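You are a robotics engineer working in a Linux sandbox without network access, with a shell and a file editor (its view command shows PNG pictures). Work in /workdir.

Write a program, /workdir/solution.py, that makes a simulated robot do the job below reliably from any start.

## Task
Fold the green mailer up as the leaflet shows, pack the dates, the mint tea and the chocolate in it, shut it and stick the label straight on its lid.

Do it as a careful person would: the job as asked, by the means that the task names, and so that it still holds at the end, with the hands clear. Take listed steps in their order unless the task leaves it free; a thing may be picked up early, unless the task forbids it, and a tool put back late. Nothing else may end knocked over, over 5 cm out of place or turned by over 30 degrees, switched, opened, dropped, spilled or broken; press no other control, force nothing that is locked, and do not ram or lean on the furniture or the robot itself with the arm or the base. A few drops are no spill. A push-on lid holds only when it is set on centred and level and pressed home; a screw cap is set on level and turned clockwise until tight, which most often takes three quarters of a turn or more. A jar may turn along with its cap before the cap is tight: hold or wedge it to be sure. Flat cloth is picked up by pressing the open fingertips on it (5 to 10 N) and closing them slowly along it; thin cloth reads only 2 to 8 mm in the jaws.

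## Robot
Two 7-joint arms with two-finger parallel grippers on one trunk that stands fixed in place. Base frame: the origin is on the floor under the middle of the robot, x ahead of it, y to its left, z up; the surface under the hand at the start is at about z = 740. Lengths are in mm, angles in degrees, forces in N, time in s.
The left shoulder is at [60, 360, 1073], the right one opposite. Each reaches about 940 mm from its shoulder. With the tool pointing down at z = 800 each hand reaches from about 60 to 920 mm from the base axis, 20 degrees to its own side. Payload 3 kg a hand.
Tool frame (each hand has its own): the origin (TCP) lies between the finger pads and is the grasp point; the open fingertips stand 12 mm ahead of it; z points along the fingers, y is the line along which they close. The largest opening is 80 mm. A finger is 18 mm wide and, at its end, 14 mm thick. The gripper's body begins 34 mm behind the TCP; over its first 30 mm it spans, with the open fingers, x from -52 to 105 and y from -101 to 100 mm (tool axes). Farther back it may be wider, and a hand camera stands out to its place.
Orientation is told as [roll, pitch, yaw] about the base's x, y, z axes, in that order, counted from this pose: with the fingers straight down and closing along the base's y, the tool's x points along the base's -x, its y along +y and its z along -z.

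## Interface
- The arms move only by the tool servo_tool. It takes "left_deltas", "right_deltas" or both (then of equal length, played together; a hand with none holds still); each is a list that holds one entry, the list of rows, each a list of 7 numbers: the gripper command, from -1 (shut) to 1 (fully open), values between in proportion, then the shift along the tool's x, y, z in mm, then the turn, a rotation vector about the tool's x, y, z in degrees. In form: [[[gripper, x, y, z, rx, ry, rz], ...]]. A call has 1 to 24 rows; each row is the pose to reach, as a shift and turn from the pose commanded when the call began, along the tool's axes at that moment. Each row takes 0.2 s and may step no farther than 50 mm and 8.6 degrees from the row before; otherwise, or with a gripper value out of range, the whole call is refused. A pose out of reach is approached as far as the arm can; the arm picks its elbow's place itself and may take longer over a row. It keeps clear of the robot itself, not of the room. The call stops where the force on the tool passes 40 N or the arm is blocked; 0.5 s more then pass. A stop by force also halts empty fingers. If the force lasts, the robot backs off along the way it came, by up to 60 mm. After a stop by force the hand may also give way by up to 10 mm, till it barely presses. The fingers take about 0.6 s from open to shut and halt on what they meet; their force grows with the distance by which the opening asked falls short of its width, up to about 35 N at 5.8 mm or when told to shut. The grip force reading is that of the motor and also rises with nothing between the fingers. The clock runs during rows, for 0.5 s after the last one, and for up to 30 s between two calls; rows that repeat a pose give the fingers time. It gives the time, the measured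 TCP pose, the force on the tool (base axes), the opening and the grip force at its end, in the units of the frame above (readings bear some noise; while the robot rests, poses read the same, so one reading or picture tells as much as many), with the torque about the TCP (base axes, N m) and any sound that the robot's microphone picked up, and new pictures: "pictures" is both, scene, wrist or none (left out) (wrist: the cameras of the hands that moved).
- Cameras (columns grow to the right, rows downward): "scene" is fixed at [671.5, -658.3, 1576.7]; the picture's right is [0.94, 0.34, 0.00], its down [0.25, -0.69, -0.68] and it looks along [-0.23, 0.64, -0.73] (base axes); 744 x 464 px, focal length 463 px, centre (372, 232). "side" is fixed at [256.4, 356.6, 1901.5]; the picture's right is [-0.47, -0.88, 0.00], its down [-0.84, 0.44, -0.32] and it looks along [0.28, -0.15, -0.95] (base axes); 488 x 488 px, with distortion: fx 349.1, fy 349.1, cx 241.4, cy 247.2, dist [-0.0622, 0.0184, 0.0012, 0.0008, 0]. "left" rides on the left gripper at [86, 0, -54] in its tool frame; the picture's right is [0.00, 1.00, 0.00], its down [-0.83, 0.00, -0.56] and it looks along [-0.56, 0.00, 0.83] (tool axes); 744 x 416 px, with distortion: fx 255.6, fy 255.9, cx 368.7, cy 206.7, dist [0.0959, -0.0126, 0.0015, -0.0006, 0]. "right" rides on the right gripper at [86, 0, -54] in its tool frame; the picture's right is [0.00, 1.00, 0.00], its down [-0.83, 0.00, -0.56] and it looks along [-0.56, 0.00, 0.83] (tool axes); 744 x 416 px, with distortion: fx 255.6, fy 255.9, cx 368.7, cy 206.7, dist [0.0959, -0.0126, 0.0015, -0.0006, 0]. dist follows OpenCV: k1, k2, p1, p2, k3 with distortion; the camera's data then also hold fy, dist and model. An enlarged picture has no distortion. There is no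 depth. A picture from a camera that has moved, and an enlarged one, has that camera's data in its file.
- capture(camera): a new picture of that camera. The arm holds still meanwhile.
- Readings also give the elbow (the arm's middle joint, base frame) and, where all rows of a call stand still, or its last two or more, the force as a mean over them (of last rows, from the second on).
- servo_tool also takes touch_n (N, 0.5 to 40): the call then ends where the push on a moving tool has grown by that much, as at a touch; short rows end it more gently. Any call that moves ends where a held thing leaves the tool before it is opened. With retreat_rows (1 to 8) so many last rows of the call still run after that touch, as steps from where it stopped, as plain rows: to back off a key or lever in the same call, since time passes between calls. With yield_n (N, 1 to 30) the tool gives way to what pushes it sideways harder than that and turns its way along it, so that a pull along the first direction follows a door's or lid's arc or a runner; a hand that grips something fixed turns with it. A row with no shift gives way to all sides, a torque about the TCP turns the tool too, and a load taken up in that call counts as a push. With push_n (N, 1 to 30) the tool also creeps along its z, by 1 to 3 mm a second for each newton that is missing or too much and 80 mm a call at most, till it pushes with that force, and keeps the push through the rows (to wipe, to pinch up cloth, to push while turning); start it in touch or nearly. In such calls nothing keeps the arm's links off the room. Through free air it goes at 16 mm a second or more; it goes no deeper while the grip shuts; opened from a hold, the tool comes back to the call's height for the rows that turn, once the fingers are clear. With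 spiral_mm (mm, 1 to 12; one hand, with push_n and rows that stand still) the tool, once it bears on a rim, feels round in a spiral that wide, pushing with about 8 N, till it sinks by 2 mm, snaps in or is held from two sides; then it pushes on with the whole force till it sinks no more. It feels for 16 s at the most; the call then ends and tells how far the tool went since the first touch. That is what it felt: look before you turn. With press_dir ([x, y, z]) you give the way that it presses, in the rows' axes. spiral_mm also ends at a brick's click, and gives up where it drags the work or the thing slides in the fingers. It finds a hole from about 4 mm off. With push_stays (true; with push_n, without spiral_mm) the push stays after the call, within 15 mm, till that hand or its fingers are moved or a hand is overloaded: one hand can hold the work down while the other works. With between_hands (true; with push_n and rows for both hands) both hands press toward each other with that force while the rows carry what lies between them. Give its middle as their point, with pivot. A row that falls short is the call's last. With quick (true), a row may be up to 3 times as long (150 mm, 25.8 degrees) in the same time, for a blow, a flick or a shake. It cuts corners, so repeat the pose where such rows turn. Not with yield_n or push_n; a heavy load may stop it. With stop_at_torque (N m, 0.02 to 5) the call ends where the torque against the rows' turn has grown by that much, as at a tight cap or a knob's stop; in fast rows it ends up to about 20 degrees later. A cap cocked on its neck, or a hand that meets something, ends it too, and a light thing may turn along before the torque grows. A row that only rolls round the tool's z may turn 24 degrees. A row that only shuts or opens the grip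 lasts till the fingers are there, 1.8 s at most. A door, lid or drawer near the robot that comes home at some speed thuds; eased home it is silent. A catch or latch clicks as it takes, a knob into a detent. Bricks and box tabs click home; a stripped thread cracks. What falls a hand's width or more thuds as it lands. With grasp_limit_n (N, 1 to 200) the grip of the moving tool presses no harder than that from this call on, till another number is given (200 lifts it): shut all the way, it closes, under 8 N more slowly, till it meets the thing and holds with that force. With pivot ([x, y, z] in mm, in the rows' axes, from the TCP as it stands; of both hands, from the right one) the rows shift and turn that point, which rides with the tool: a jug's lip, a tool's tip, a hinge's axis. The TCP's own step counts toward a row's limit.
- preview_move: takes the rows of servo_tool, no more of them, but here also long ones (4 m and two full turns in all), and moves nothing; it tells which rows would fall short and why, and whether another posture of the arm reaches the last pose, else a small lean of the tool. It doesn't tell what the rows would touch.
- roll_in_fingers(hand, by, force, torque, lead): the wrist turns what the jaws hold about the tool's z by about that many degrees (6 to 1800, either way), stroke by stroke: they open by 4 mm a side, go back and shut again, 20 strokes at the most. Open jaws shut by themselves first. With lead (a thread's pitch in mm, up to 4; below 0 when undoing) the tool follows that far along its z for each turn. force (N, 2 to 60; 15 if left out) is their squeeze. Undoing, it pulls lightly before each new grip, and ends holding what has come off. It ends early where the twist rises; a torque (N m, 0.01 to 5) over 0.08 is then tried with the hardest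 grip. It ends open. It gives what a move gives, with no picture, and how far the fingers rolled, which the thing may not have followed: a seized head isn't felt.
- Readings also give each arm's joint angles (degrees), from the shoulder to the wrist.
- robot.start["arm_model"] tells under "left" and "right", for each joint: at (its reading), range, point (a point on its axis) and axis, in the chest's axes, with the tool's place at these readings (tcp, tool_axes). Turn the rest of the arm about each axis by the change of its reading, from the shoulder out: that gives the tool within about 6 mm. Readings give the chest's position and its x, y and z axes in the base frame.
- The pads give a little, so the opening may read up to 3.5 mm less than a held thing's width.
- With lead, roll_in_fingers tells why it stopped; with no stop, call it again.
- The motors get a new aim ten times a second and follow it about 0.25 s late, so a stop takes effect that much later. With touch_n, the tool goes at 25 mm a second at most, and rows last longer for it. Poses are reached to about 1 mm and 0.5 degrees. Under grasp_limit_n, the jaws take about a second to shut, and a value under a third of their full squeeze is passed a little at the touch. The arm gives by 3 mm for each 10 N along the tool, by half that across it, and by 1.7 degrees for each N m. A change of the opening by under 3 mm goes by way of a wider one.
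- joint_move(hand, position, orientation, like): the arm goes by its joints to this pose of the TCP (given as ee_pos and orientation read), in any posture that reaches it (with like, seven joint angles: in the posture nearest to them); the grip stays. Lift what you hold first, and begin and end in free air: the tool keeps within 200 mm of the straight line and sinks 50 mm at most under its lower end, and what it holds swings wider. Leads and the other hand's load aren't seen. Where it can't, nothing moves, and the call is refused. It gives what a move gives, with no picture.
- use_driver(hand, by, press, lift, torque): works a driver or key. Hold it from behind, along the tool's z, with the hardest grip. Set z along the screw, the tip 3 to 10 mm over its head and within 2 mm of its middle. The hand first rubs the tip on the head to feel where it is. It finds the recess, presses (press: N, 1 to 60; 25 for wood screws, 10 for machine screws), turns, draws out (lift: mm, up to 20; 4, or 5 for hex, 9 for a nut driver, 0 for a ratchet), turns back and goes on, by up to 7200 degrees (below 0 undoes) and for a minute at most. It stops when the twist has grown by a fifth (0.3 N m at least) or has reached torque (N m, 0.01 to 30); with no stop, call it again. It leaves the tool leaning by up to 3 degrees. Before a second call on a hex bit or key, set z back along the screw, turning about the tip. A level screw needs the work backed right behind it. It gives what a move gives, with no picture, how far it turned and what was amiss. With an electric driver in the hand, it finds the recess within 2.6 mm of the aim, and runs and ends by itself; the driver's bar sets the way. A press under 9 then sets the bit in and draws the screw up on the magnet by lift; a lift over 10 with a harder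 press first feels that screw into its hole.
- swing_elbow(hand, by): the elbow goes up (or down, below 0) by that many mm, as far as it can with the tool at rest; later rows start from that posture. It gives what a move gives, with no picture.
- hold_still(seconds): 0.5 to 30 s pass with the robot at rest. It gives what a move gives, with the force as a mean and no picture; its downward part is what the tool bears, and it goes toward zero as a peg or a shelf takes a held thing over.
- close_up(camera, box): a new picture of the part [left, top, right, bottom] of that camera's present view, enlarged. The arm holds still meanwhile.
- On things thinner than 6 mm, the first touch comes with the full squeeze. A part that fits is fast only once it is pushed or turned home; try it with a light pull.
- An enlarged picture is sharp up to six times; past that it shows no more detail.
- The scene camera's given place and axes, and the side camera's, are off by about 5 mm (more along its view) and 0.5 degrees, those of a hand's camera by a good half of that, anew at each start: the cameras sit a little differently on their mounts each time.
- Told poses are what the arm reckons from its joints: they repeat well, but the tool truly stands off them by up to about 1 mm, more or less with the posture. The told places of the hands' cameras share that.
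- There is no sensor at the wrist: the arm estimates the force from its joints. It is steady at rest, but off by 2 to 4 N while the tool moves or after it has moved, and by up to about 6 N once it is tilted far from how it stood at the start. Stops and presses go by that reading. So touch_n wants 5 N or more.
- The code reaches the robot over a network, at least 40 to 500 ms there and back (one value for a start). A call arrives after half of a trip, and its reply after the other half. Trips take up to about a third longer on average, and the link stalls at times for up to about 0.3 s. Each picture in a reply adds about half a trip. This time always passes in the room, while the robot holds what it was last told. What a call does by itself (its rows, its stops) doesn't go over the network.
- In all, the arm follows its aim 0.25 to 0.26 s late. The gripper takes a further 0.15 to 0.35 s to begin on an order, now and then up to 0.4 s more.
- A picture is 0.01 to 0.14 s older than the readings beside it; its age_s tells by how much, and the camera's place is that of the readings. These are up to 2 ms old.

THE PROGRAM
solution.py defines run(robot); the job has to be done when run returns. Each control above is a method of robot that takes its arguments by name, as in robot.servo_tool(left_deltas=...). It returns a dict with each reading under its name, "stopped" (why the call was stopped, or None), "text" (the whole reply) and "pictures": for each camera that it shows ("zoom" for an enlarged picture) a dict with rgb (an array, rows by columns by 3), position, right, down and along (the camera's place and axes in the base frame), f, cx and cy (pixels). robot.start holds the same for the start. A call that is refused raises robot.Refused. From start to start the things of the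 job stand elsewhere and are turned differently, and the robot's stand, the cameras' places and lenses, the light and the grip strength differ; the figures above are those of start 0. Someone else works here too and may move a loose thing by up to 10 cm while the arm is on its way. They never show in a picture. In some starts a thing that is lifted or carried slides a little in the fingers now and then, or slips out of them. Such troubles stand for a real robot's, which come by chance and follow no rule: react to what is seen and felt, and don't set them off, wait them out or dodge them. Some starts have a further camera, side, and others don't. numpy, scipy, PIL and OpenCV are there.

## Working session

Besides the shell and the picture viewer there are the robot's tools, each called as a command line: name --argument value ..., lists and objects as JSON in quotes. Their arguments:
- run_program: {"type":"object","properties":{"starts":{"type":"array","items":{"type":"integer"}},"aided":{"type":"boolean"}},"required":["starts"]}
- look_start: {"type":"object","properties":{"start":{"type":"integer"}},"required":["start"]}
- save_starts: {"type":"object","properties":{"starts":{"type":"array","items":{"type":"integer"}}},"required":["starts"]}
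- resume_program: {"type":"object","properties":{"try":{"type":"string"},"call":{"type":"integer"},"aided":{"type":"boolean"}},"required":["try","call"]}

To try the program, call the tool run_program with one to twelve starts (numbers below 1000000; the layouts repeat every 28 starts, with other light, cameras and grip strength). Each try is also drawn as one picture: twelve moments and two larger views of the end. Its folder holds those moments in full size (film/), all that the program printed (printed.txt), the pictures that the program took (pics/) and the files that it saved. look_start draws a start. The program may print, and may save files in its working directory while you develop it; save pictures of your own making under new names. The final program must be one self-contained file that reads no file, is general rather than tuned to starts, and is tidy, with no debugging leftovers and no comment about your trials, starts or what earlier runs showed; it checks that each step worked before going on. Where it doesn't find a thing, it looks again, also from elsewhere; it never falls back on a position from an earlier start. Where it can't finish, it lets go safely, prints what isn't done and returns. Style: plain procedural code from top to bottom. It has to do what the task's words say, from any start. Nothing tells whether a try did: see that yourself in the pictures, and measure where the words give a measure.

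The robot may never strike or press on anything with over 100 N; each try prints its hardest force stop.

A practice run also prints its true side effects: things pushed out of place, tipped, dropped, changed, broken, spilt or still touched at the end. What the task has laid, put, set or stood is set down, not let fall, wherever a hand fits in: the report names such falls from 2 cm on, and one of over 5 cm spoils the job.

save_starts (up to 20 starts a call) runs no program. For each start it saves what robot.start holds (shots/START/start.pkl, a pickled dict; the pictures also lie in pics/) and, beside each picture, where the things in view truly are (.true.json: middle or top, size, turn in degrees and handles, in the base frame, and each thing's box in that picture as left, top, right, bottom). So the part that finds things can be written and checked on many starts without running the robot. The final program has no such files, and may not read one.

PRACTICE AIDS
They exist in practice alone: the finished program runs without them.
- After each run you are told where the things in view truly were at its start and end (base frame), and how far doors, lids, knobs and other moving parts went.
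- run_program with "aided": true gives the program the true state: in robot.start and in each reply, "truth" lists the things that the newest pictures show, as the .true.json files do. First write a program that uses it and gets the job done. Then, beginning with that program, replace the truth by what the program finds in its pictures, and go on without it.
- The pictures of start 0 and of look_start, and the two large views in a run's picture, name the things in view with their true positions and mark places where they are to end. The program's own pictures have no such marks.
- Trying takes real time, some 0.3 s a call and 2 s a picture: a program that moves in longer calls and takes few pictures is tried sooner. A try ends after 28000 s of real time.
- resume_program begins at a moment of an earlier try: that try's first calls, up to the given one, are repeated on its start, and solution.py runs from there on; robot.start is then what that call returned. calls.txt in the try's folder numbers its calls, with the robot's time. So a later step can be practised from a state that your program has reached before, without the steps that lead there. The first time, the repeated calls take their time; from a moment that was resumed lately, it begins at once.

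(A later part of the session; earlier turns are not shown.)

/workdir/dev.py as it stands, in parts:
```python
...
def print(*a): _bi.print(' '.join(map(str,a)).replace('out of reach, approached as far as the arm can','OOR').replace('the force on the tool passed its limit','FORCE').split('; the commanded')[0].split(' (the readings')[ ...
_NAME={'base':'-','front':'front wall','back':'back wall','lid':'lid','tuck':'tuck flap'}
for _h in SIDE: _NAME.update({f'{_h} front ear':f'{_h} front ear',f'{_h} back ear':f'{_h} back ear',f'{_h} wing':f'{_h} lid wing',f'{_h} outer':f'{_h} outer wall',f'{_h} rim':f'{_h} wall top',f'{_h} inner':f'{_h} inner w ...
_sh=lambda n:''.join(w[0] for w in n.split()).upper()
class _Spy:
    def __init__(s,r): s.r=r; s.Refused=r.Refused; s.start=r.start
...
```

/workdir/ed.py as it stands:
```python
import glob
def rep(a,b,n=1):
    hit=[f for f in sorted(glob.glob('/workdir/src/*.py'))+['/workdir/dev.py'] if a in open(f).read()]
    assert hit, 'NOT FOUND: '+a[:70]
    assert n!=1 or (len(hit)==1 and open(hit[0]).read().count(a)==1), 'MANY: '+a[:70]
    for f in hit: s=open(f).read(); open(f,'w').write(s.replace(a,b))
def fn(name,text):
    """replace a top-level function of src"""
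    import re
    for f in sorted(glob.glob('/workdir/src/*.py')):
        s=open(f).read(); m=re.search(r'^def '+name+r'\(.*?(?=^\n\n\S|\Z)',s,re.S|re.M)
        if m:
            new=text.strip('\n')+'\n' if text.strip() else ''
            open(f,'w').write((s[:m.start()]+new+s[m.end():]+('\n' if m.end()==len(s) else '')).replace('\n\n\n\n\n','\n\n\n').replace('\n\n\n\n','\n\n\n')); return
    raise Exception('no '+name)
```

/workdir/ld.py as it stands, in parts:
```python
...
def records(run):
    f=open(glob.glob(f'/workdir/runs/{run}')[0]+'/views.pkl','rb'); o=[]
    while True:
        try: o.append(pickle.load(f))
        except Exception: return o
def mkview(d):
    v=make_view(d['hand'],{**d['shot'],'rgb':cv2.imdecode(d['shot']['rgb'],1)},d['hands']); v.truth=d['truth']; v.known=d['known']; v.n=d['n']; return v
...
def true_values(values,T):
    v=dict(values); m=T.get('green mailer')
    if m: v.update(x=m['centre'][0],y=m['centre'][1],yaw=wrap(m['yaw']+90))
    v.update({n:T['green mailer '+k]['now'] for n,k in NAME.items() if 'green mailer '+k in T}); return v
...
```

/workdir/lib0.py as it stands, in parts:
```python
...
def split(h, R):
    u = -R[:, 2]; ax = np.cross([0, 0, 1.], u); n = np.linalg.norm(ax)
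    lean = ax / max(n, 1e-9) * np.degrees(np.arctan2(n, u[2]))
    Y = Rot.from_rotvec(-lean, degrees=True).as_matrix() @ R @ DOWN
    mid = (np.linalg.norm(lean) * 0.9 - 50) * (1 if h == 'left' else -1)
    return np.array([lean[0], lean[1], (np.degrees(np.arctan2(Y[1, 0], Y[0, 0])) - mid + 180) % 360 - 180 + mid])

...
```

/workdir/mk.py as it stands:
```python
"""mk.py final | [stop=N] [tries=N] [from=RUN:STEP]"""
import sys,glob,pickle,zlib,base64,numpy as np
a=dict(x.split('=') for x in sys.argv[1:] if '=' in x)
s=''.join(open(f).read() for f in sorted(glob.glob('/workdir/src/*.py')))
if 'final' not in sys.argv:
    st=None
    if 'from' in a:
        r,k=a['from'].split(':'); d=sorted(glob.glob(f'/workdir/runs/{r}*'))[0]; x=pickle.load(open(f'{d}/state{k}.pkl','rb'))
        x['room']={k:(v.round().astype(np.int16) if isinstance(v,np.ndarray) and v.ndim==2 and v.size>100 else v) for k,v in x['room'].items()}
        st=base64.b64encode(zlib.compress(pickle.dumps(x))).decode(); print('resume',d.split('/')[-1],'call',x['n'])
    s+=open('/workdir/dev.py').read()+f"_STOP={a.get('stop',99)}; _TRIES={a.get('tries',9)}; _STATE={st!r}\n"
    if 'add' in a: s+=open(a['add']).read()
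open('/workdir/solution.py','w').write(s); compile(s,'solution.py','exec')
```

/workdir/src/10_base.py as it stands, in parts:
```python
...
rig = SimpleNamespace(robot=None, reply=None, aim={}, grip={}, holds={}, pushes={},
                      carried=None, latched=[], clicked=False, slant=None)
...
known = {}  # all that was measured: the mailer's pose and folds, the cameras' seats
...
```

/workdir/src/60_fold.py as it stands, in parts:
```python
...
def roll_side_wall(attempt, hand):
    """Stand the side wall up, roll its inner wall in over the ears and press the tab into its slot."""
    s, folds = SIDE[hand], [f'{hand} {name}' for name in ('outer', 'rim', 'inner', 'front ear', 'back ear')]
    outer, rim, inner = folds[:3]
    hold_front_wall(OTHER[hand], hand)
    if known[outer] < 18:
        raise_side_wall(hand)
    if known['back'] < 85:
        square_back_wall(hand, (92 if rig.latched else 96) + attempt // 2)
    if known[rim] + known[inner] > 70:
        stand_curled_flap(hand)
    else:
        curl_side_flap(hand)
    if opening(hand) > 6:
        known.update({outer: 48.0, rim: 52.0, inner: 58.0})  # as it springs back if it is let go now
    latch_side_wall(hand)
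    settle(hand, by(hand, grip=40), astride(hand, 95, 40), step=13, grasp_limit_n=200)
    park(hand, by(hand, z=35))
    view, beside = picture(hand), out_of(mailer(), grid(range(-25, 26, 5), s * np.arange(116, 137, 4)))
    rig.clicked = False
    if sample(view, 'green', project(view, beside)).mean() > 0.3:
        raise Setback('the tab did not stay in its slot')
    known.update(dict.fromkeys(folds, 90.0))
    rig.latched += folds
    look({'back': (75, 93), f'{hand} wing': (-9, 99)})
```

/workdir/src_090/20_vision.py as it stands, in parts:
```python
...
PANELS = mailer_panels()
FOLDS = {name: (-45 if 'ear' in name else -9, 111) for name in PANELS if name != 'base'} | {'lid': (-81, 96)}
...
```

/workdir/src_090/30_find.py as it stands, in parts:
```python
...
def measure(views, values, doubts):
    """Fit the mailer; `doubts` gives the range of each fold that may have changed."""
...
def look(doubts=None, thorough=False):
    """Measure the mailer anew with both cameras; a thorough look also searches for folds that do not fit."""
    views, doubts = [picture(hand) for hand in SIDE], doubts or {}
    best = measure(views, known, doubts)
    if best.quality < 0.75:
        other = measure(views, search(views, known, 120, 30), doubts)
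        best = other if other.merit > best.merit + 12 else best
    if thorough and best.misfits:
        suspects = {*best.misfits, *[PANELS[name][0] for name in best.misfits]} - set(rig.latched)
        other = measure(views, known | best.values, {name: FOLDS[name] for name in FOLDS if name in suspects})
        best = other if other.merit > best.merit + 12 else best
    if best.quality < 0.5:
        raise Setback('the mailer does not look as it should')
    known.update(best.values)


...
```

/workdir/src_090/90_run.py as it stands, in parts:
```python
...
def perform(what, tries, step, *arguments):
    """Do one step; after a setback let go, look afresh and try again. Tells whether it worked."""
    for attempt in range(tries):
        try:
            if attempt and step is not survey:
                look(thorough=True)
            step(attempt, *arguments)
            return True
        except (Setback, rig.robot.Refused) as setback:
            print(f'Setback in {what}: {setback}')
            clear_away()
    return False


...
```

```bash
cd /workdir && cat > x/afterroll.py <<'E'
exec(open('/workdir/ld.py').read())
for d in sorted(glob.glob('/workdir/runs/090*'))+['/workdir/runs/073_start1']:
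    run=d.split('/')[-1]; R=records(run); V={i:x for k,i,x in R if k=='view'}; o=[]
    for st,h in ((8,'left'),(11,'right')):
        st-= run.startswith('073')
        i,x=[(i,x) for k,i,x in R if k=='look' and x['step']==st][-1]
        rig.latched=x['latched']; known.clear(); known.update(x['before']); vs=[mkview(V[i-1]),mkview(V[i])]
        t=true_values(known,x['truth']); w=h+' wing'
        r=measure(vs,known,{'back':(75,93),w:(-9,99)}).values
        f=lambda v:f"{v['back']:.0f},{v['lid']:.0f},{v[w]:.0f}"
        o.append(f"true {f(t)} old {f(x['after'])} new {f(r)}")
    print(run[9:],*o,sep=' | ')
E
python3 x/afterroll.py
```

```text
192325 | true 86,1,1 old 87,0,-3 new 84,1,3 | true 88,1,3 old 89,-1,2 new 90,-1,-2
226096 | true 86,1,1 old 87,1,-2 new 87,1,-3 | true 87,0,1 old 88,-1,-1 new 88,-1,-3
429739 | true 87,1,1 old 88,1,-2 new 88,1,-2 | true 88,0,4 old 88,-1,3 new 89,-0,1
541780 | true 87,1,1 old 88,-0,-3 new 89,0,-4 | true 88,0,0 old 88,1,-0 new 86,1,6
556662 | true 86,1,1 old 88,1,-2 new 86,1,1 | true 86,0,3 old 87,-1,2 new 88,-1,-0
618693 | true 87,1,1 old 88,1,-3 new 85,1,6 | true 87,0,1 old 88,-1,-0 new 89,-1,-2
624510 | true 87,1,1 old 88,1,-2 new 87,2,1 | true 82,-1,80 old 93,-0,4 new 83,-0,79
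707167 | true 87,1,1 old 88,-1,-2 new 89,-0,-4 | true 87,1,1 old 88,-2,-0 new 90,-2,-5
734496 | true 87,1,1 old 87,1,-2 new 87,1,-2 | true 86,0,3 old 87,-0,2 new 87,0,1
884090 | true 87,1,1 old 88,1,-1 new 88,1,-1 | true 87,1,1 old 88,-0,-0 new 88,-0,-3
938697 | true 86,1,1 old 87,1,-2 new 85,2,6 | true 88,1,0 old 88,0,-0 new 90,-0,-5
952156 | true 86,1,1 old 87,1,-2 new 87,1,-3 | true 86,0,4 old 87,-1,3 new 88,-1,1
1 | true 86,1,1 old 88,-1,-1 new 86,-1,6 | true 82,3,53 old 91,3,6 new 81,3,50
```

```bash
cd /workdir && cat > /tmp/e.py <<'E'
exec(open('/workdir/ed.py').read())
rep('''    look({'back': (75, 93), f'{hand} wing': (-9, 99)})
''','''    look(thorough=True)
''')
rep('''        suspects = {*best.misfits, *[PANELS[name][0] for name in best.misfits]} - set(rig.latched)
        other = measure(views, known | best.values, {name: FOLDS[name] for name in FOLDS if name in suspects})
''','''        suspects = {*best.misfits, *[PANELS[name][0] for name in best.misfits]}
        suspects = (suspects | {'back'} if 'lid' in suspects else suspects) - set(rig.latched)
        other = measure(views, known | best.values, {name: FOLDS[name] for name in FOLDS if name in suspects})
''')
E
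python3 /tmp/e.py; sed -i "s/        r=measure(vs,known,{'back':(75,93),w:(-9,99)}).values/        picture=lambda h:vs[h=='right']; look(thorough=True); r=known/" x/afterroll.py; python3 x/afterroll.py
```

```text
192325 | true 86,1,1 old 87,0,-3 new 87,0,-3 | true 88,1,3 old 89,-1,2 new 89,-1,2
226096 | true 86,1,1 old 87,1,-2 new 87,1,-2 | true 87,0,1 old 88,-1,-1 new 88,-1,-1
429739 | true 87,1,1 old 88,1,-2 new 88,1,-2 | true 88,0,4 old 88,-1,3 new 88,-1,3
541780 | true 87,1,1 old 88,-0,-3 new 88,-0,-3 | true 88,0,0 old 88,1,-0 new 88,1,-0
556662 | true 86,1,1 old 88,1,-2 new 88,1,-2 | true 86,0,3 old 87,-1,2 new 87,-1,2
618693 | true 87,1,1 old 88,1,-3 new 88,1,-3 | true 87,0,1 old 88,-1,-0 new 88,-1,-0
624510 | true 87,1,1 old 88,1,-2 new 88,1,-2 | true 82,-1,80 old 93,-0,4 new 93,-0,4
707167 | true 87,1,1 old 88,-1,-2 new 88,-1,-2 | true 87,1,1 old 88,-2,-0 new 88,-2,-0
734496 | true 87,1,1 old 87,1,-2 new 87,1,-2 | true 86,0,3 old 87,-0,2 new 87,-0,2
884090 | true 87,1,1 old 88,1,-1 new 88,1,-1 | true 87,1,1 old 88,-0,-0 new 88,-0,-0
938697 | true 86,1,1 old 87,1,-2 new 87,1,-2 | true 88,1,0 old 88,0,-0 new 88,0,-0
952156 | true 86,1,1 old 87,1,-2 new 87,1,-2 | true 86,0,4 old 87,-1,3 new 87,-1,3
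1 | true 86,1,1 old 88,-1,-1 new 88,-1,-1 | true 82,3,53 old 91,3,6 new 91,3,6
```

```bash
cd /workdir && cat > /tmp/t.py <<'E'
exec(open('/workdir/ld.py').read())
_m=measure
def measure(v,val,d):
    r=_m(v,val,d); print('  ',list(d),r.merit,round(r.quality,2),r.misfits,[round(r.values[n]) for n in('back','lid','right wing')]); return r
for run,st in (('090_start624510',11),('073_start1',10)):
    R=records(run); V={i:x for k,i,x in R if k=='view'}
    i,x=[(i,x) for k,i,x in R if k=='look' and x['step']==st][-1]
    rig.latched=x['latched']; known.clear(); known.update(x['before']); vs=[mkview(V[i-1]),mkview(V[i])]
    measure(vs,known,{'back':(75,93),'right wing':(-9,99)})
    picture=lambda h:vs[h=='right']; look(thorough=True)
E
python3 /tmp/t.py
```

```text
   ['back', 'right wing'] 199.0 0.99 [] [83, 0, 79]
   [] 159.0 0.9 ['right wing'] [93, 0, 4]
   ['back', 'lid', 'right wing'] 164.0 0.88 ['tuck', 'right wing'] [77, 54, 5]
   ['back', 'right wing'] 185.0 0.98 [] [81, 3, 50]
   [] 163.0 0.91 ['right wing'] [91, 3, 6]
   ['back', 'lid', 'right wing'] 167.0 0.89 ['tuck', 'right wing'] [80, 48, 12]
```

```bash
cd /workdir && cat > /tmp/e.py <<'E'
exec(open('/workdir/ed.py').read())
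rep('''        suspects = {*best.misfits, *[PANELS[name][0] for name in best.misfits]}
        suspects = (suspects | {'back'} if 'lid' in suspects else suspects) - set(rig.latched)
        other = measure(views, known | best.values, {name: FOLDS[name] for name in FOLDS if name in suspects})
        best = other if other.merit > best.merit + 12 else best
''','''        for suspects in ([*best.misfits, 'back'], [*best.misfits, *[PANELS[name][0] for name in best.misfits]]):
            ranges = {name: FOLDS[name] for name in FOLDS if name in suspects and name not in rig.latched}
            other = measure(views, known | best.values, ranges)
            best = other if other.merit > best.merit + 12 else best
''')
E
python3 /tmp/e.py; python3 /tmp/t.py; cat > x/thorough.py <<'E'
# thorough look on ordinary looks: does it ever make things worse?
exec(open('/workdir/ld.py').read())
n=bad=0; t0=time.time()
for d in sorted(sum([glob.glob('/workdir/runs/'+a) for a in sys.argv[1:]],[])):
    run=d.split('/')[-1]; R=records(run); V={i:x for k,i,x in R if k=='view'}; L=[(i,x) for k,i,x in R if k=='look']
    for j,(i,x) in enumerate(L):
        last=x['step'] in (8,11) and (j+1==len(L) or L[j+1][1]['step']!=x['step'])
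        if not (x['kw'].get('thorough') or last): continue
        rig.latched=x['latched']; known.clear(); known.update(x['before']); vs=[mkview(V[i-1]),mkview(V[i])]
        picture=lambda h:vs[h=='right']
        with suppress(Setback): look(thorough=True)
        t=true_values(x['after'],x['truth']); n+=1
        ch=[f"{k}:{x['after'][k]:.0f}>{known[k]:.0f}/{t[k]:.0f}" for k in FOLDS if abs(known[k]-x['after'][k])>2]
        if ch: print(run,x['step'],i,*ch)
print(n,time.time()-t0)
E
(python3 x/thorough.py '090*' > /tmp/a.txt &  python3 x/thorough.py '080*' '073*' > /tmp/b.txt; wait); cat /tmp/a.txt /tmp/b.txt | cut -c1-200
```

```text
   ['back', 'right wing'] 199.0 0.99 [] [83, 0, 79]
   [] 159.0 0.9 ['right wing'] [93, 0, 4]
   ['back', 'right wing'] 199.0 0.99 [] [83, 0, 79]
   ['lid', 'right wing'] 201.0 1.0 [] [83, -1, 80]
   ['back', 'right wing'] 185.0 0.98 [] [81, 3, 50]
   [] 163.0 0.91 ['right wing'] [91, 3, 6]
   ['back', 'right wing'] 176.0 0.94 ['tuck'] [72, 3, 66]
   ['lid', 'right wing'] 180.0 0.94 ['tuck'] [71, 6, 66]
090_start624510 11 75 back:93>83/82 right wing:4>79/80
39 13.855943202972412
073_start1 10 72 right back ear:33>36/85 right rim:74>0/52 right inner:40>114/62
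073_start1 11 89 lid:1>-25/1 right wing:105>67/68
073_start1 20 138 lid:-5>1/-5 tuck:55>103/55 right wing:65>47/51
073_start1 20 140 back:87>90/87 lid:15>2/15 tuck:113>87/113 right wing:58>56/62
073_start10 10 72 right rim:40>43/69 right inner:60>57/109
073_start12 10 66 right inner:58>49/47
080_start672825 8 57 left back ear:60>54/85 left rim:80>1/54 left inner:10>91/38
88 80.15580248832703
```

```bash
cd /workdir
python3 mk.py && python3 -c "
import random
random.seed(91)
print([28*random.randrange(2000,35000)+l for l in (23,26,16,1,2,3,4,6,7,9,10,11)])"
```

```text
[209267, 372314, 352088, 794109, 898214, 863607, 910088, 896566, 524951, 503141, 400774, 735991]
```

run_program --starts '[209267,372314,352088,794109,898214,863607,910088,896566,524951,503141,400774,735991]' --aided true

```text
start 209267: the program ran to its end; ended at 1101 s after 518 calls; force stops 0; side effects: none; picture: runs/091_start209267/film.png
truly, at the start (base frame, mm): green mailer middle [551.0, -90.0, 741.0], turned -124.0 degrees; dates middle [479.0, 438.0, 757.0], turned 29.0 degrees; green mailer inside top [554.0, -92.0, 743.0], turned -124.0 degrees; mint tea middle [520.0, 364.0, 757.0], turned 29.0 degrees; chocolate middle [561.0, 289.0, 757.0], turned 29.0 degrees; label middle [520.0, -434.0, 815.0], turned -96.0 degrees; green mailer back wall middle [624.0, -139.0, 741.0], turned to -0.0 degrees (shut 90.0, open 0.0); green mailer front wall middle [478.0, -40.0, 741.0], turned to -0.0 degrees (shut 90.0, open 0.0); green mailer right back ear middle [553.0, -240.0, 741.0], turned to 0.0 degrees (shut 90.0, open 0.0); green mailer right outer wall middle [472.0, -205.0, 741.0], turned to -0.0 degrees (shut 90.0, open 0.0); green mailer lid middle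 [695.0, -188.0, 741.0], turned to -0.0 degrees (shut 90.0, open 0.0); green mailer right front ear middle [410.0, -142.0, 741.0], turned to -0.0 degrees (shut 90.0, open 0.0); green mailer left back ear middle [692.0, -37.0, 741.0], turned to 0.0 degrees (shut 90.0, open 0.0); green mailer left outer wall middle [630.0, 26.0, 741.0], turned to -0.0 degrees (shut 90.0, open 0.0); green mailer right wall top middle [449.0, -238.0, 741.0], turned to 0.0 degrees (shut 90.0, open 0.0); green mailer right lid wing middle [627.0, -286.0, 741.0], turned to 0.0 degrees (shut 90.0, open 0.0)
truly, at the end (base frame, mm): green mailer middle [471.0, -54.0, 741.0], turned -91.0 degrees; dates middle [475.0, -51.0, 751.0], turned -91.0 degrees; green mailer inside top [475.0, -54.0, 743.0], turned -91.0 degrees; mint tea middle [475.0, -53.0, 767.0], turned -91.0 degrees; chocolate middle [475.0, -54.0, 783.0], turned -91.0 degrees; label middle [472.0, -72.0, 814.0], turned -93.0 degrees; green mailer right wall top middle [469.0, -155.0, 814.0], turned to 94.6 degrees (shut 90.0, open 0.0); green mailer left wall top middle [472.0, 46.0, 815.0], turned to 85.7 degrees (shut 90.0, open 0.0); green mailer right outer wall middle [469.0, -158.0, 778.0], turned to 89.7 degrees (shut 90.0, open 0.0); green mailer left outer wall middle [473.0, 49.0, 778.0], turned to 89.6 degrees (shut 90.0, open 0.0); green mailer right front ear middle [437.0, -154.0, 778.0], turned to 89.4 degrees (shut 90.0, open 0.0); green mailer right lid wing middle [472.0, -145.0, 785.0], turned to 93.1 degrees (shut 90.0, open 0.0); green mailer left front ear middle [441.0, 46.0, 778.0], turned to 89.4 degrees (shut 90.0, open 0.0); green mailer right inner wall middle [469.0, -151.0, 778.0], turned to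 84.8 degrees (shut 90.0, open 0.0); green mailer left lid wing middle [475.0, 35.0, 786.0], turned to 95.5 degrees (shut 90.0, open 0.0); green mailer left inner wall middle [472.0, 42.0, 779.0], turned to 93.7 degrees (shut 90.0, open 0.0)
truly, parts that move: green mailer back wall turns from 90 (shut) to 0 (open) degrees: -0 at the start, -0 to 148.2 on the way, 91.1 at the end; green mailer front wall turns from 90 (shut) to 0 (open) degrees: -0 at the start, -0 to 144.1 on the way, 84.9 at the end; green mailer right back ear turns from 90 (shut) to 0 (open) degrees: 0 at the start, -27.8 to 147.8 on the way, 89.5 at the end; green mailer right outer wall turns from 90 (shut) to 0 (open) degrees: -0 at the start, -0 to 90.3 on the way, 89.7 at the end; green mailer lid turns from 90 (shut) to 0 (open) degrees: -0 at the start, -95 to 94 on the way, 91.6 at the end; green mailer right front ear turns from 90 (shut) to 0 (open) degrees: -0 at the start, -16.9 to 147.6 on the way, 89.4 at the end; green mailer left back ear turns from 90 (shut) to 0 (open) degrees: 0 at the start, -27.8 to 148.7 on the way, 89.5 at the end; green mailer left outer wall turns from 90 (shut) to 0 (open) degrees: -0 at the start, -0.1 to 90.3 on the way, 89.6 at the end

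start 372314: the program ran to its end; ended at 1146 s after 538 calls; force stops 0; side effects: none; picture: runs/091_start372314/film.png
truly, at the start (base frame, mm): green mailer middle [502.0, 25.0, 741.0], turned -66.0 degrees; dates middle [592.0, 597.0, 757.0], turned -11.0 degrees; green mailer inside top [506.0, 26.0, 743.0], turned -66.0 degrees; mint tea middle [576.0, 513.0, 757.0], turned -11.0 degrees; chocolate middle [559.0, 430.0, 757.0], turned -11.0 degrees; label middle [573.0, -310.0, 815.0], turned -74.0 degrees; green mailer back wall middle [582.0, 61.0, 741.0], turned to -0.0 degrees (shut 90.0, open 0.0); green mailer front wall middle [422.0, -11.0, 741.0], turned to -0.0 degrees (shut 90.0, open 0.0); green mailer right outer wall middle [560.0, -103.0, 741.0], turned to -0.0 degrees (shut 90.0, open 0.0); green mailer right back ear middle [631.0, -52.0, 741.0], turned to 0.0 degrees (shut 90.0, open 0.0); green mailer right front ear middle [474.0, -123.0, 741.0], turned to -0.0 degrees (shut 90.0, open 0.0); green mailer right wall top middle [576.0, -139.0, 741.0], turned to 0.0 degrees (shut 90.0, open 0.0); beige work board middle [576.0, 513.0, 744.0], turned -11.0 degrees; green mailer lid middle [661.0, 97.0, 741.0], turned to -0.0 degrees (shut 90.0, open 0.0); green mailer left back ear middle [530.0, 172.0, 741.0], turned to 0.0 degrees (shut 90.0, open 0.0); green mailer left outer wall middle [444.0, 152.0, 741.0], turned to -0.0 degrees (shut 90.0, open 0.0)
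truly, at the end (base frame, mm): green mailer middle [490.0, 25.0, 741.0], turned -91.0 degrees; dates middle [494.0, 28.0, 751.0], turned -92.0 degrees; green mailer inside top [494.0, 25.0, 743.0], turned -91.0 degrees; mint tea middle [496.0, 26.0, 767.0], turned -90.0 degrees; label middle [489.0, 9.0, 814.0], turned -93.0 degrees; green mailer left wall top middle [492.0, 126.0, 815.0], turned to 85.2 degrees (shut 90.0, open 0.0); green mailer right wall top middle [488.0, -75.0, 814.0], turned to 94.6 degrees (shut 90.0, open 0.0); green mailer right outer wall middle [488.0, -78.0, 778.0], turned to 89.7 degrees (shut 90.0, open 0.0); green mailer left outer wall middle [492.0, 129.0, 778.0], turned to 89.6 degrees (shut 90.0, open 0.0); green mailer right front ear middle [456.0, -74.0, 778.0], turned to 89.4 degrees (shut 90.0, open 0.0); green mailer left front ear middle [460.0, 126.0, 778.0], turned to 89.4 degrees (shut 90.0, open 0.0); green mailer right lid wing middle [490.0, -65.0, 785.0], turned to 94.1 degrees (shut 90.0, open 0.0); green mailer left lid wing middle [494.0, 115.0, 785.0], turned to 94.8 degrees (shut 90.0, open 0.0); green mailer left inner wall middle [492.0, 122.0, 779.0], turned to 94.2 degrees (shut 90.0, open 0.0); green mailer right inner wall middle [488.0, -71.0, 778.0], turned to 84.9 degrees (shut 90.0, open 0.0); green mailer left back ear middle [520.0, 125.0, 776.0], turned to 89.5 degrees (shut 90.0, open 0.0)
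truly, parts that move: green mailer back wall turns from 90 (shut) to 0 (open) degrees: -0 at the start, -0 to 148.1 on the way, 91.1 at the end; green mailer front wall turns from 90 (shut) to 0 (open) degrees: -0 at the start, -0 to 144.1 on the way, 84.8 at the end; green mailer right outer wall turns from 90 (shut) to 0 (open) degrees: -0 at the start, -0 to 90.4 on the way, 89.7 at the end; green mailer right back ear turns from 90 (shut) to 0 (open) degrees: 0 at the start, -27.8 to 146.7 on the way, 89.5 at the end; green mailer right front ear turns from 90 (shut) to 0 (open) degrees: -0 at the start, -16.7 to 149.2 on the way, 89.4 at the end; green mailer right wall top turns from 90 (shut) to 0 (open) degrees: 0 at the start, 0 to 94.9 on the way, 94.6 at the end; green mailer lid turns from 90 (shut) to 0 (open) degrees: -0 at the start, -94.6 to 93.9 on the way, 91.6 at the end; green mailer left back ear turns from 90 (shut) to 0 (open) degrees: 0 at the start, -27.8 to 148.2 on the way, 89.5 at the end

start 352088: the program ran to its end; ended at 1037 s after 515 calls; force stops 1, the hardest at 40 N; side effects: none; picture: runs/091_start352088/film.png
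truly, at the start (base frame, mm): green mailer middle [602.0, -81.0, 741.0], turned -118.0 degrees; dates middle [563.0, 395.0, 757.0], turned 4.0 degrees; green mailer inside top [606.0, -83.0, 743.0], turned -118.0 degrees; mint tea middle [569.0, 310.0, 757.0], turned 4.0 degrees; chocolate middle [574.0, 225.0, 757.0], turned 4.0 degrees; label middle [571.0, -457.0, 815.0], turned -123.0 degrees; beige work board middle [569.0, 310.0, 744.0], turned 4.0 degrees; green mailer right back ear middle [622.0, -230.0, 741.0], turned to 0.0 degrees (shut 90.0, open 0.0); green mailer right outer wall middle [537.0, -205.0, 741.0], turned to -0.0 degrees (shut 90.0, open 0.0); green mailer right wall top middle [519.0, -241.0, 741.0], turned to 0.0 degrees (shut 90.0, open 0.0); green mailer right lid wing middle [701.0, -267.0, 741.0], turned to 0.0 degrees (shut 90.0, open 0.0); green mailer right inner wall middle [501.0, -275.0, 741.0], turned to 0.0 degrees (shut 90.0, open 0.0); green mailer back wall middle [680.0, -122.0, 741.0], turned to -0.0 degrees (shut 90.0, open 0.0); green mailer lid middle [757.0, -162.0, 741.0], turned to -0.0 degrees (shut 90.0, open 0.0); green mailer right front ear middle [469.0, -150.0, 741.0], turned to -0.0 degrees (shut 90.0, open 0.0); green mailer left front ear middle [582.0, 68.0, 741.0], turned to -0.0 degrees (shut 90.0, open 0.0)
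truly, at the end (base frame, mm): green mailer middle [490.0, -104.0, 741.0], turned -86.0 degrees; dates middle [494.0, -101.0, 751.0], turned -86.0 degrees; green mailer inside top [494.0, -104.0, 743.0], turned -86.0 degrees; mint tea middle [495.0, -105.0, 767.0], turned -85.0 degrees; chocolate middle [494.0, -104.0, 783.0], turned -85.0 degrees; label middle [491.0, -122.0, 814.0], turned -86.0 degrees; green mailer left wall top middle [483.0, -4.0, 815.0], turned to 86.5 degrees (shut 90.0, open 0.0); green mailer right wall top middle [498.0, -204.0, 814.0], turned to 94.4 degrees (shut 90.0, open 0.0); green mailer left outer wall middle [482.0, -1.0, 778.0], turned to 89.6 degrees (shut 90.0, open 0.0); green mailer right outer wall middle [498.0, -207.0, 778.0], turned to 89.7 degrees (shut 90.0, open 0.0); green mailer right front ear middle [466.0, -207.0, 778.0], turned to 89.4 degrees (shut 90.0, open 0.0); green mailer left front ear middle [451.0, -7.0, 778.0], turned to 89.4 degrees (shut 90.0, open 0.0); green mailer right lid wing middle [499.0, -193.0, 786.0], turned to 94.9 degrees (shut 90.0, open 0.0); green mailer left lid wing middle [486.0, -15.0, 786.0], turned to 95.3 degrees (shut 90.0, open 0.0); green mailer left inner wall middle [483.0, -8.0, 779.0], turned to 92.9 degrees (shut 90.0, open 0.0); green mailer right inner wall middle [498.0, -200.0, 778.0], turned to 85.1 degrees (shut 90.0, open 0.0)
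truly, parts that move: green mailer right back ear turns from 90 (shut) to 0 (open) degrees: 0 at the start, -27.2 to 147.4 on the way, 89.5 at the end; green mailer right outer wall turns from 90 (shut) to 0 (open) degrees: -0 at the start, -0 to 90.4 on the way, 89.7 at the end; green mailer right wall top turns from 90 (shut) to 0 (open) degrees: 0 at the start, 0 to 95.2 on the way, 94.4 at the end; green mailer right lid wing turns from 90 (shut) to 0 (open) degrees: 0 at the start, 0 to 162.5 on the way, 94.9 at the end; green mailer right inner wall turns from 90 (shut) to 0 (open) degrees: 0 at the start, 0 to 110.7 on the way, 85.1 at the end; green mailer back wall turns from 90 (shut) to 0 (open) degrees: -0 at the start, -0 to 147.6 on the way, 91.1 at the end; green mailer lid turns from 90 (shut) to 0 (open) degrees: -0 at the start, -94.9 to 93.8 on the way, 91.6 at the end; green mailer right front ear turns from 90 (shut) to 0 (open) degrees: -0 at the start, -16.1 to 145.7 on the way, 89.4 at the end

start 794109: the program ran to its end; ended at 1136 s after 522 calls; force stops 1, the hardest at 40 N; side effects: none; picture: runs/091_start794109/film.png
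truly, at the start (base frame, mm): green mailer middle [430.0, 51.0, 741.0], turned -73.0 degrees; dates middle [588.0, 315.0, 757.0], turned -164.0 degrees; green mailer inside top [433.0, 52.0, 743.0], turned -73.0 degrees; mint tea middle [565.0, 397.0, 757.0], turned -164.0 degrees; chocolate middle [541.0, 478.0, 757.0], turned -164.0 degrees; label middle [448.0, -333.0, 815.0], turned -82.0 degrees; green mailer left inner wall middle [365.0, 260.0, 741.0], turned to 0.0 degrees (shut 90.0, open 0.0); green mailer left wall top middle [376.0, 223.0, 741.0], turned to 0.0 degrees (shut 90.0, open 0.0); green mailer right lid wing middle [630.0, -11.0, 741.0], turned to 0.0 degrees (shut 90.0, open 0.0); beige work board middle [565.0, 397.0, 744.0], turned -164.0 degrees; green mailer left outer wall middle [388.0, 185.0, 741.0], turned to -0.0 degrees (shut 90.0, open 0.0); green mailer left back ear middle [476.0, 194.0, 741.0], turned to 0.0 degrees (shut 90.0, open 0.0); green mailer right back ear middle [548.0, -41.0, 741.0], turned to 0.0 degrees (shut 90.0, open 0.0); green mailer left lid wing middle [560.0, 216.0, 741.0], turned to 0.0 degrees (shut 90.0, open 0.0); green mailer right inner wall middle [494.0, -158.0, 741.0], turned to 0.0 degrees (shut 90.0, open 0.0); green mailer right wall top middle [483.0, -121.0, 741.0], turned to 0.0 degrees (shut 90.0, open 0.0)
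truly, at the end (base frame, mm): green mailer middle [479.0, -3.0, 741.0], turned -96.0 degrees; dates middle [483.0, 2.0, 751.0], turned 84.0 degrees; green mailer inside top [483.0, -3.0, 743.0], turned -96.0 degrees; mint tea middle [484.0, -1.0, 767.0], turned 84.0 degrees; chocolate middle [483.0, -3.0, 783.0], turned 84.0 degrees; label middle [477.0, -17.0, 814.0], turned -99.0 degrees; green mailer left wall top middle [490.0, 97.0, 815.0], turned to 85.6 degrees (shut 90.0, open 0.0); green mailer right wall top middle [468.0, -102.0, 814.0], turned to 94.3 degrees (shut 90.0, open 0.0); green mailer left outer wall middle [490.0, 100.0, 778.0], turned to 89.6 degrees (shut 90.0, open 0.0); green mailer right outer wall middle [467.0, -106.0, 778.0], turned to 89.7 degrees (shut 90.0, open 0.0); green mailer left front ear middle [458.0, 100.0, 778.0], turned to 89.4 degrees (shut 90.0, open 0.0); green mailer right front ear middle [436.0, -99.0, 778.0], turned to 89.4 degrees (shut 90.0, open 0.0); green mailer left lid wing middle [491.0, 86.0, 786.0], turned to 95.4 degrees (shut 90.0, open 0.0); green mailer left inner wall middle [489.0, 93.0, 779.0], turned to 93.8 degrees (shut 90.0, open 0.0); green mailer right lid wing middle [471.0, -92.0, 786.0], turned to 95.2 degrees (shut 90.0, open 0.0); green mailer right inner wall middle [468.0, -99.0, 778.0], turned to 85.2 degrees (shut 90.0, open 0.0)
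truly, parts that move: green mailer left inner wall turns from 90 (shut) to 0 (open) degrees: 0 at the start, -0.1 to 107.1 on the way, 93.8 at the end; green mailer left wall top turns from 90 (shut) to 0 (open) degrees: 0 at the start, -0.6 to 90.7 on the way, 85.6 at the end; green mailer right lid wing turns from 90 (shut) to 0 (open) degrees: 0 at the start, -0.1 to 162.9 on the way, 95.2 at the end; green mailer left outer wall turns from 90 (shut) to 0 (open) degrees: -0 at the start, -0.1 to 90.3 on the way, 89.6 at the end; green mailer left back ear turns from 90 (shut) to 0 (open) degrees: 0 at the start, -27.8 to 146.9 on the way, 89.5 at the end; green mailer right back ear turns from 90 (shut) to 0 (open) degrees: 0 at the start, -27.8 to 146.3 on the way, 89.5 at the end; green mailer left lid wing turns from 90 (shut) to 0 (open) degrees: 0 at the start, -9.1 to 162.3 on the way, 95.4 at the end; green mailer right inner wall turns from 90 (shut) to 0 (open) degrees: 0 at the start, 0 to 116.8 on the way, 85.2 at the end

start 898214: the program ran to its end; ended at 734 s after 323 calls; force stops 4, the hardest at 40 N; side effects: none; picture: runs/091_start898214/film.png
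truly, at the start (base frame, mm): green mailer middle [564.0, 95.0, 741.0], turned -60.0 degrees; dates middle [707.0, 394.0, 757.0], turned -106.0 degrees; green mailer inside top [568.0, 97.0, 743.0], turned -60.0 degrees; mint tea middle [626.0, 418.0, 757.0], turned -106.0 degrees; chocolate middle [544.0, 443.0, 757.0], turned -106.0 degrees; label middle [609.0, -311.0, 815.0], turned -73.0 degrees; green mailer right front ear middle [551.0, -55.0, 741.0], turned to -0.0 degrees (shut 90.0, open 0.0); green mailer right outer wall middle [634.0, -26.0, 741.0], turned to -0.0 degrees (shut 90.0, open 0.0); green mailer right wall top middle [654.0, -61.0, 741.0], turned to 0.0 degrees (shut 90.0, open 0.0); green mailer right inner wall middle [674.0, -95.0, 741.0], turned to 0.0 degrees (shut 90.0, open 0.0); green mailer front wall middle [488.0, 51.0, 741.0], turned to -0.0 degrees (shut 90.0, open 0.0); green mailer right back ear middle [701.0, 32.0, 741.0], turned to 0.0 degrees (shut 90.0, open 0.0); green mailer back wall middle [641.0, 139.0, 741.0], turned to -0.0 degrees (shut 90.0, open 0.0); green mailer right lid wing middle [774.0, 79.0, 741.0], turned to 0.0 degrees (shut 90.0, open 0.0); green mailer left front ear middle [428.0, 158.0, 741.0], turned to -0.0 degrees (shut 90.0, open 0.0); green mailer lid middle [716.0, 182.0, 741.0], turned to -0.0 degrees (shut 90.0, open 0.0)
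truly, at the end (base frame, mm): green mailer middle [541.0, 24.0, 741.0], turned -106.0 degrees; dates middle [707.0, 394.0, 757.0], turned -106.0 degrees; green mailer inside top [545.0, 23.0, 743.0], turned -106.0 degrees; mint tea middle [626.0, 418.0, 757.0], turned -106.0 degrees; chocolate middle [544.0, 443.0, 757.0], turned -106.0 degrees; label middle [611.0, -313.0, 815.0], turned -73.0 degrees; green mailer right lid wing middle [565.0, -106.0, 863.0], turned to 0.7 degrees (shut 90.0, open 0.0); green mailer left lid wing middle [630.0, 122.0, 863.0], turned to 1.1 degrees (shut 90.0, open 0.0); green mailer left wall top middle [569.0, 121.0, 815.0], turned to 88.8 degrees (shut 90.0, open 0.0); green mailer right front ear middle [467.0, -79.0, 777.0], turned to 27.4 degrees (shut 90.0, open 0.0); green mailer left outer wall middle [570.0, 124.0, 778.0], turned to 89.6 degrees (shut 90.0, open 0.0); green mailer left front ear middle [540.0, 129.0, 778.0], turned to 89.4 degrees (shut 90.0, open 0.0); green mailer left inner wall middle [568.0, 117.0, 779.0], turned to 90.6 degrees (shut 90.0, open 0.0); green mailer right inner wall middle [481.0, -186.0, 742.0], turned to 0.1 degrees (shut 90.0, open 0.0); green mailer right wall top middle [491.0, -149.0, 742.0], turned to 0.2 degrees (shut 90.0, open 0.0); green mailer right back ear middle [562.0, -109.0, 776.0], turned to -9.1 degrees (shut 90.0, open 0.0)
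truly, parts that move: green mailer right front ear turns from 90 (shut) to 0 (open) degrees: -0 at the start, -14.1 to 52.3 on the way, 27.4 at the end; green mailer right outer wall turns from 90 (shut) to 0 (open) degrees: -0 at the start, -0 to 2.3 on the way, -0 at the end; green mailer right wall top turns from 90 (shut) to 0 (open) degrees: 0 at the start, 0 to 0.4 on the way, 0.2 at the end; green mailer right inner wall turns from 90 (shut) to 0 (open) degrees: 0 at the start, 0 to 0.2 on the way, 0.1 at the end; green mailer front wall turns from 90 (shut) to 0 (open) degrees: -0 at the start, -0 to 143.2 on the way, 87 at the end; green mailer right back ear turns from 90 (shut) to 0 (open) degrees: 0 at the start, -27 to 0.1 on the way, -9.1 at the end; green mailer back wall turns from 90 (shut) to 0 (open) degrees: -0 at the start, -0 to 147.5 on the way, 86.4 at the end; green mailer right lid wing turns from 90 (shut) to 0 (open) degrees: 0 at the start, 0 to 13.9 on the way, 0.7 at the end

start 863607: the program ran to its end; ended at 1252 s after 548 calls; force stops 0; side effects: none; picture: runs/091_start863607/film.png
truly, at the start (base frame, mm): green mailer middle [530.0, 12.0, 741.0], turned -78.0 degrees; dates middle [496.0, 490.0, 757.0], turned 22.0 degrees; green mailer inside top [534.0, 13.0, 743.0], turned -78.0 degrees; mint tea middle [529.0, 411.0, 757.0], turned 22.0 degrees; chocolate middle [562.0, 333.0, 757.0], turned 22.0 degrees; label middle [590.0, -355.0, 815.0], turned -106.0 degrees; green mailer right back ear middle [641.0, -90.0, 741.0], turned to 0.0 degrees (shut 90.0, open 0.0); green mailer right lid wing middle [725.0, -68.0, 741.0], turned to 0.0 degrees (shut 90.0, open 0.0); green mailer right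 wall top middle [568.0, -164.0, 741.0], turned to 0.0 degrees (shut 90.0, open 0.0); green mailer right outer wall middle [560.0, -125.0, 741.0], turned to -0.0 degrees (shut 90.0, open 0.0); green mailer right inner wall middle [577.0, -202.0, 741.0], turned to 0.0 degrees (shut 90.0, open 0.0); green mailer back wall middle [617.0, 30.0, 741.0], turned to -0.0 degrees (shut 90.0, open 0.0); green mailer left inner wall middle [484.0, 226.0, 741.0], turned to 0.0 degrees (shut 90.0, open 0.0); green mailer lid middle [701.0, 49.0, 741.0], turned to -0.0 degrees (shut 90.0, open 0.0); green mailer left wall top middle [493.0, 188.0, 741.0], turned to 0.0 degrees (shut 90.0, open 0.0); beige work board middle [529.0, 411.0, 744.0], turned 22.0 degrees
truly, at the end (base frame, mm): green mailer middle [474.0, -21.0, 741.0], turned -84.0 degrees; dates middle [477.0, -17.0, 751.0], turned -84.0 degrees; mint tea middle [478.0, -19.0, 767.0], turned -84.0 degrees; chocolate middle [479.0, -20.0, 783.0], turned -84.0 degrees; label middle [476.0, -35.0, 814.0], turned -86.0 degrees; green mailer left wall top middle [464.0, 79.0, 815.0], turned to 86.0 degrees (shut 90.0, open 0.0); green mailer right wall top middle [484.0, -121.0, 815.0], turned to 87.3 degrees (shut 90.0, open 0.0); green mailer left outer wall middle [464.0, 82.0, 778.0], turned to 89.6 degrees (shut 90.0, open 0.0); green mailer right outer wall middle [485.0, -124.0, 778.0], turned to 89.6 degrees (shut 90.0, open 0.0); green mailer left front ear middle [432.0, 75.0, 779.0], turned to 89.4 degrees (shut 90.0, open 0.0); green mailer left lid wing middle [468.0, 69.0, 785.0], turned to 94.2 degrees (shut 90.0, open 0.0); green mailer right front ear middle [451.0, -124.0, 779.0], turned to 89.4 degrees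 (shut 90.0, open 0.0); green mailer left inner wall middle [465.0, 75.0, 779.0], turned to 93.4 degrees (shut 90.0, open 0.0); green mailer right lid wing middle [486.0, -110.0, 786.0], turned to 95.4 degrees (shut 90.0, open 0.0); green mailer right inner wall middle [484.0, -117.0, 779.0], turned to 92.1 degrees (shut 90.0, open 0.0); green mailer left back ear middle [492.0, 82.0, 776.0], turned to 89.5 degrees (shut 90.0, open 0.0)
truly, parts that move: green mailer right back ear turns from 90 (shut) to 0 (open) degrees: 0 at the start, -27.8 to 148.5 on the way, 89.7 at the end; green mailer right lid wing turns from 90 (shut) to 0 (open) degrees: 0 at the start, 0 to 162.9 on the way, 95.4 at the end; green mailer right wall top turns from 90 (shut) to 0 (open) degrees: 0 at the start, 0 to 89.8 on the way, 87.3 at the end; green mailer right outer wall turns from 90 (shut) to 0 (open) degrees: -0 at the start, -0 to 90.3 on the way, 89.6 at the end; green mailer right inner wall turns from 90 (shut) to 0 (open) degrees: 0 at the start, 0 to 115.2 on the way, 92.1 at the end; green mailer back wall turns from 90 (shut) to 0 (open) degrees: -0 at the start, -0 to 148 on the way, 91.1 at the end; green mailer left inner wall turns from 90 (shut) to 0 (open) degrees: 0 at the start, -0.1 to 112.3 on the way, 93.4 at the end; green mailer lid turns from 90 (shut) to 0 (open) degrees: -0 at the start, -92.5 to 92.5 on the way, 91.6 at the end

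start 910088: the program ran to its end; ended at 1160 s after 533 calls; force stops 1, the hardest at 40 N; side effects: none; picture: runs/091_start910088/film.png
truly, at the start (base frame, mm): green mailer middle [580.0, -25.0, 741.0], turned -110.0 degrees; dates middle [539.0, 414.0, 757.0], turned 74.0 degrees; green mailer inside top [584.0, -26.0, 743.0], turned -110.0 degrees; mint tea middle [621.0, 391.0, 757.0], turned 74.0 degrees; chocolate middle [702.0, 367.0, 757.0], turned 74.0 degrees; label middle [573.0, -372.0, 815.0], turned -103.0 degrees; green mailer right front ear middle [457.0, -110.0, 741.0], turned to -0.0 degrees (shut 90.0, open 0.0); green mailer front wall middle [498.0, 6.0, 741.0], turned to -0.0 degrees (shut 90.0, open 0.0); green mailer right outer wall middle [532.0, -156.0, 741.0], turned to -0.0 degrees (shut 90.0, open 0.0); green mailer right wall top middle [518.0, -193.0, 741.0], turned to 0.0 degrees (shut 90.0, open 0.0); green mailer right inner wall middle [505.0, -230.0, 741.0], turned to 0.0 degrees (shut 90.0, open 0.0); green mailer right back ear middle [619.0, -170.0, 741.0], turned to 0.0 degrees (shut 90.0, open 0.0); green mailer back wall middle [663.0, -55.0, 741.0], turned to -0.0 degrees (shut 90.0, open 0.0); green mailer left front ear middle [542.0, 120.0, 741.0], turned to -0.0 degrees (shut 90.0, open 0.0); green mailer left outer wall middle [629.0, 107.0, 741.0], turned to -0.0 degrees (shut 90.0, open 0.0); green mailer right lid wing middle [702.0, -196.0, 741.0], turned to 0.0 degrees (shut 90.0, open 0.0)
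truly, at the end (base frame, mm): green mailer middle [528.0, 26.0, 741.0], turned -91.0 degrees; dates middle [532.0, 28.0, 751.0], turned 89.0 degrees; green mailer inside top [532.0, 26.0, 743.0], turned -91.0 degrees; mint tea middle [531.0, 27.0, 767.0], turned 89.0 degrees; chocolate middle [531.0, 26.0, 783.0], turned 89.0 degrees; label middle [528.0, 10.0, 814.0], turned -92.0 degrees; green mailer left wall top middle [530.0, 126.0, 815.0], turned to 85.6 degrees (shut 90.0, open 0.0); green mailer right wall top middle [526.0, -75.0, 814.0], turned to 94.4 degrees (shut 90.0, open 0.0); green mailer right outer wall middle [526.0, -78.0, 778.0], turned to 89.7 degrees (shut 90.0, open 0.0); green mailer left outer wall middle [530.0, 129.0, 778.0], turned to 89.6 degrees (shut 90.0, open 0.0); green mailer left front ear middle [498.0, 126.0, 778.0], turned to 89.4 degrees (shut 90.0, open 0.0); green mailer right front ear middle [494.0, -74.0, 778.0], turned to 89.4 degrees (shut 90.0, open 0.0); green mailer right lid wing middle [529.0, -65.0, 785.0], turned to 93.7 degrees (shut 90.0, open 0.0); green mailer left lid wing middle [532.0, 116.0, 785.0], turned to 94.2 degrees (shut 90.0, open 0.0); green mailer left inner wall middle [530.0, 122.0, 779.0], turned to 93.8 degrees (shut 90.0, open 0.0); green mailer right inner wall middle [526.0, -71.0, 778.0], turned to 85.0 degrees (shut 90.0, open 0.0)
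truly, parts that move: green mailer right front ear turns from 90 (shut) to 0 (open) degrees: -0 at the start, -13.2 to 150 on the way, 89.4 at the end; green mailer front wall turns from 90 (shut) to 0 (open) degrees: -0 at the start, -0 to 142.8 on the way, 84.8 at the end; green mailer right outer wall turns from 90 (shut) to 0 (open) degrees: -0 at the start, -0 to 90.3 on the way, 89.7 at the end; green mailer right wall top turns from 90 (shut) to 0 (open) degrees: 0 at the start, 0 to 94.9 on the way, 94.4 at the end; green mailer right inner wall turns from 90 (shut) to 0 (open) degrees: 0 at the start, 0 to 110.2 on the way, 85 at the end; green mailer right back ear turns from 90 (shut) to 0 (open) degrees: 0 at the start, -28.4 to 145.7 on the way, 89.5 at the end; green mailer back wall turns from 90 (shut) to 0 (open) degrees: -0 at the start, -0 to 148.4 on the way, 91.1 at the end; green mailer left front ear turns from 90 (shut) to 0 (open) degrees: -0 at the start, -13.2 to 150.1 on the way, 89.4 at the end

start 896566: the program ran to its end; ended at 1142 s after 495 calls; force stops 0; side effects: none; picture: runs/091_start896566/film.png
truly, at the start (base frame, mm): green mailer middle [390.0, 9.0, 741.0], turned -77.0 degrees; dates middle [599.0, 434.0, 757.0], turned -7.0 degrees; green mailer inside top [394.0, 10.0, 743.0], turned -77.0 degrees; mint tea middle [589.0, 349.0, 757.0], turned -7.0 degrees; chocolate middle [579.0, 265.0, 757.0], turned -7.0 degrees; label middle [490.0, -306.0, 815.0], turned -82.0 degrees; beige work board middle [589.0, 349.0, 744.0], turned -7.0 degrees; green mailer right lid wing middle [586.0, -68.0, 741.0], turned to 0.0 degrees (shut 90.0, open 0.0); green mailer right back ear middle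 [502.0, -91.0, 741.0], turned to 0.0 degrees (shut 90.0, open 0.0); label feeder middle [538.0, -299.0, 777.0], turned -82.0 degrees; green mailer left lid wing middle [533.0, 164.0, 741.0], turned to 0.0 degrees (shut 90.0, open 0.0); green mailer left back ear middle [447.0, 148.0, 741.0], turned to 0.0 degrees (shut 90.0, open 0.0); green mailer left inner wall middle [342.0, 222.0, 741.0], turned to 0.0 degrees (shut 90.0, open 0.0); green mailer right wall top middle [430.0, -166.0, 741.0], turned to 0.0 degrees (shut 90.0, open 0.0); green mailer right inner wall middle [439.0, -204.0, 741.0], turned to 0.0 degrees (shut 90.0, open 0.0); green mailer right outer wall middle [422.0, -127.0, 741.0], turned to -0.0 degrees (shut 90.0, open 0.0)
truly, at the end (base frame, mm): green mailer middle [391.0, -4.0, 741.0], turned -82.0 degrees; dates middle [395.0, -1.0, 751.0], turned -82.0 degrees; green mailer inside top [395.0, -4.0, 743.0], turned -82.0 degrees; mint tea middle [395.0, -3.0, 767.0], turned -82.0 degrees; chocolate middle [395.0, -3.0, 783.0], turned -82.0 degrees; label middle [394.0, -21.0, 814.0], turned -83.0 degrees; green mailer left wall top middle [377.0, 95.0, 815.0], turned to 84.8 degrees (shut 90.0, open 0.0); green mailer right wall top middle [405.0, -103.0, 814.0], turned to 94.6 degrees (shut 90.0, open 0.0); green mailer left outer wall middle [376.0, 98.0, 778.0], turned to 89.6 degrees (shut 90.0, open 0.0); green mailer left back ear middle [404.0, 99.0, 776.0], turned to 89.5 degrees (shut 90.0, open 0.0); green mailer left lid wing middle [381.0, 84.0, 786.0], turned to 96.0 degrees (shut 90.0, open 0.0); green mailer left inner wall middle [377.0, 91.0, 780.0], turned to 94.6 degrees (shut 90.0, open 0.0); green mailer right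 outer wall middle [406.0, -107.0, 778.0], turned to 89.7 degrees (shut 90.0, open 0.0); green mailer right lid wing middle [407.0, -94.0, 785.0], turned to 92.3 degrees (shut 90.0, open 0.0); green mailer left front ear middle [345.0, 90.0, 778.0], turned to 89.4 degrees (shut 90.0, open 0.0); green mailer right inner wall middle [405.0, -100.0, 778.0], turned to 84.8 degrees (shut 90.0, open 0.0)
truly, parts that move: green mailer right lid wing turns from 90 (shut) to 0 (open) degrees: 0 at the start, 0 to 157.6 on the way, 92.3 at the end; green mailer right back ear turns from 90 (shut) to 0 (open) degrees: 0 at the start, -27.8 to 148 on the way, 89.5 at the end; green mailer left lid wing turns from 90 (shut) to 0 (open) degrees: 0 at the start, -7.8 to 163.3 on the way, 96 at the end; green mailer left back ear turns from 90 (shut) to 0 (open) degrees: 0 at the start, -27.8 to 147 on the way, 89.5 at the end; green mailer left inner wall turns from 90 (shut) to 0 (open) degrees: 0 at the start, -0.1 to 114.5 on the way, 94.6 at the end; green mailer right wall top turns from 90 (shut) to 0 (open) degrees: 0 at the start, 0 to 95.6 on the way, 94.6 at the end; green mailer right inner wall turns from 90 (shut) to 0 (open) degrees: 0 at the start, 0 to 110.5 on the way, 84.8 at the end; green mailer right outer wall turns from 90 (shut) to 0 (open) degrees: -0 at the start, -0 to 90.3 on the way, 89.7 at the end

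start 524951: the program ran to its end; ended at 1063 s after 498 calls; force stops 0; side effects: none; picture: runs/091_start524951/film.png
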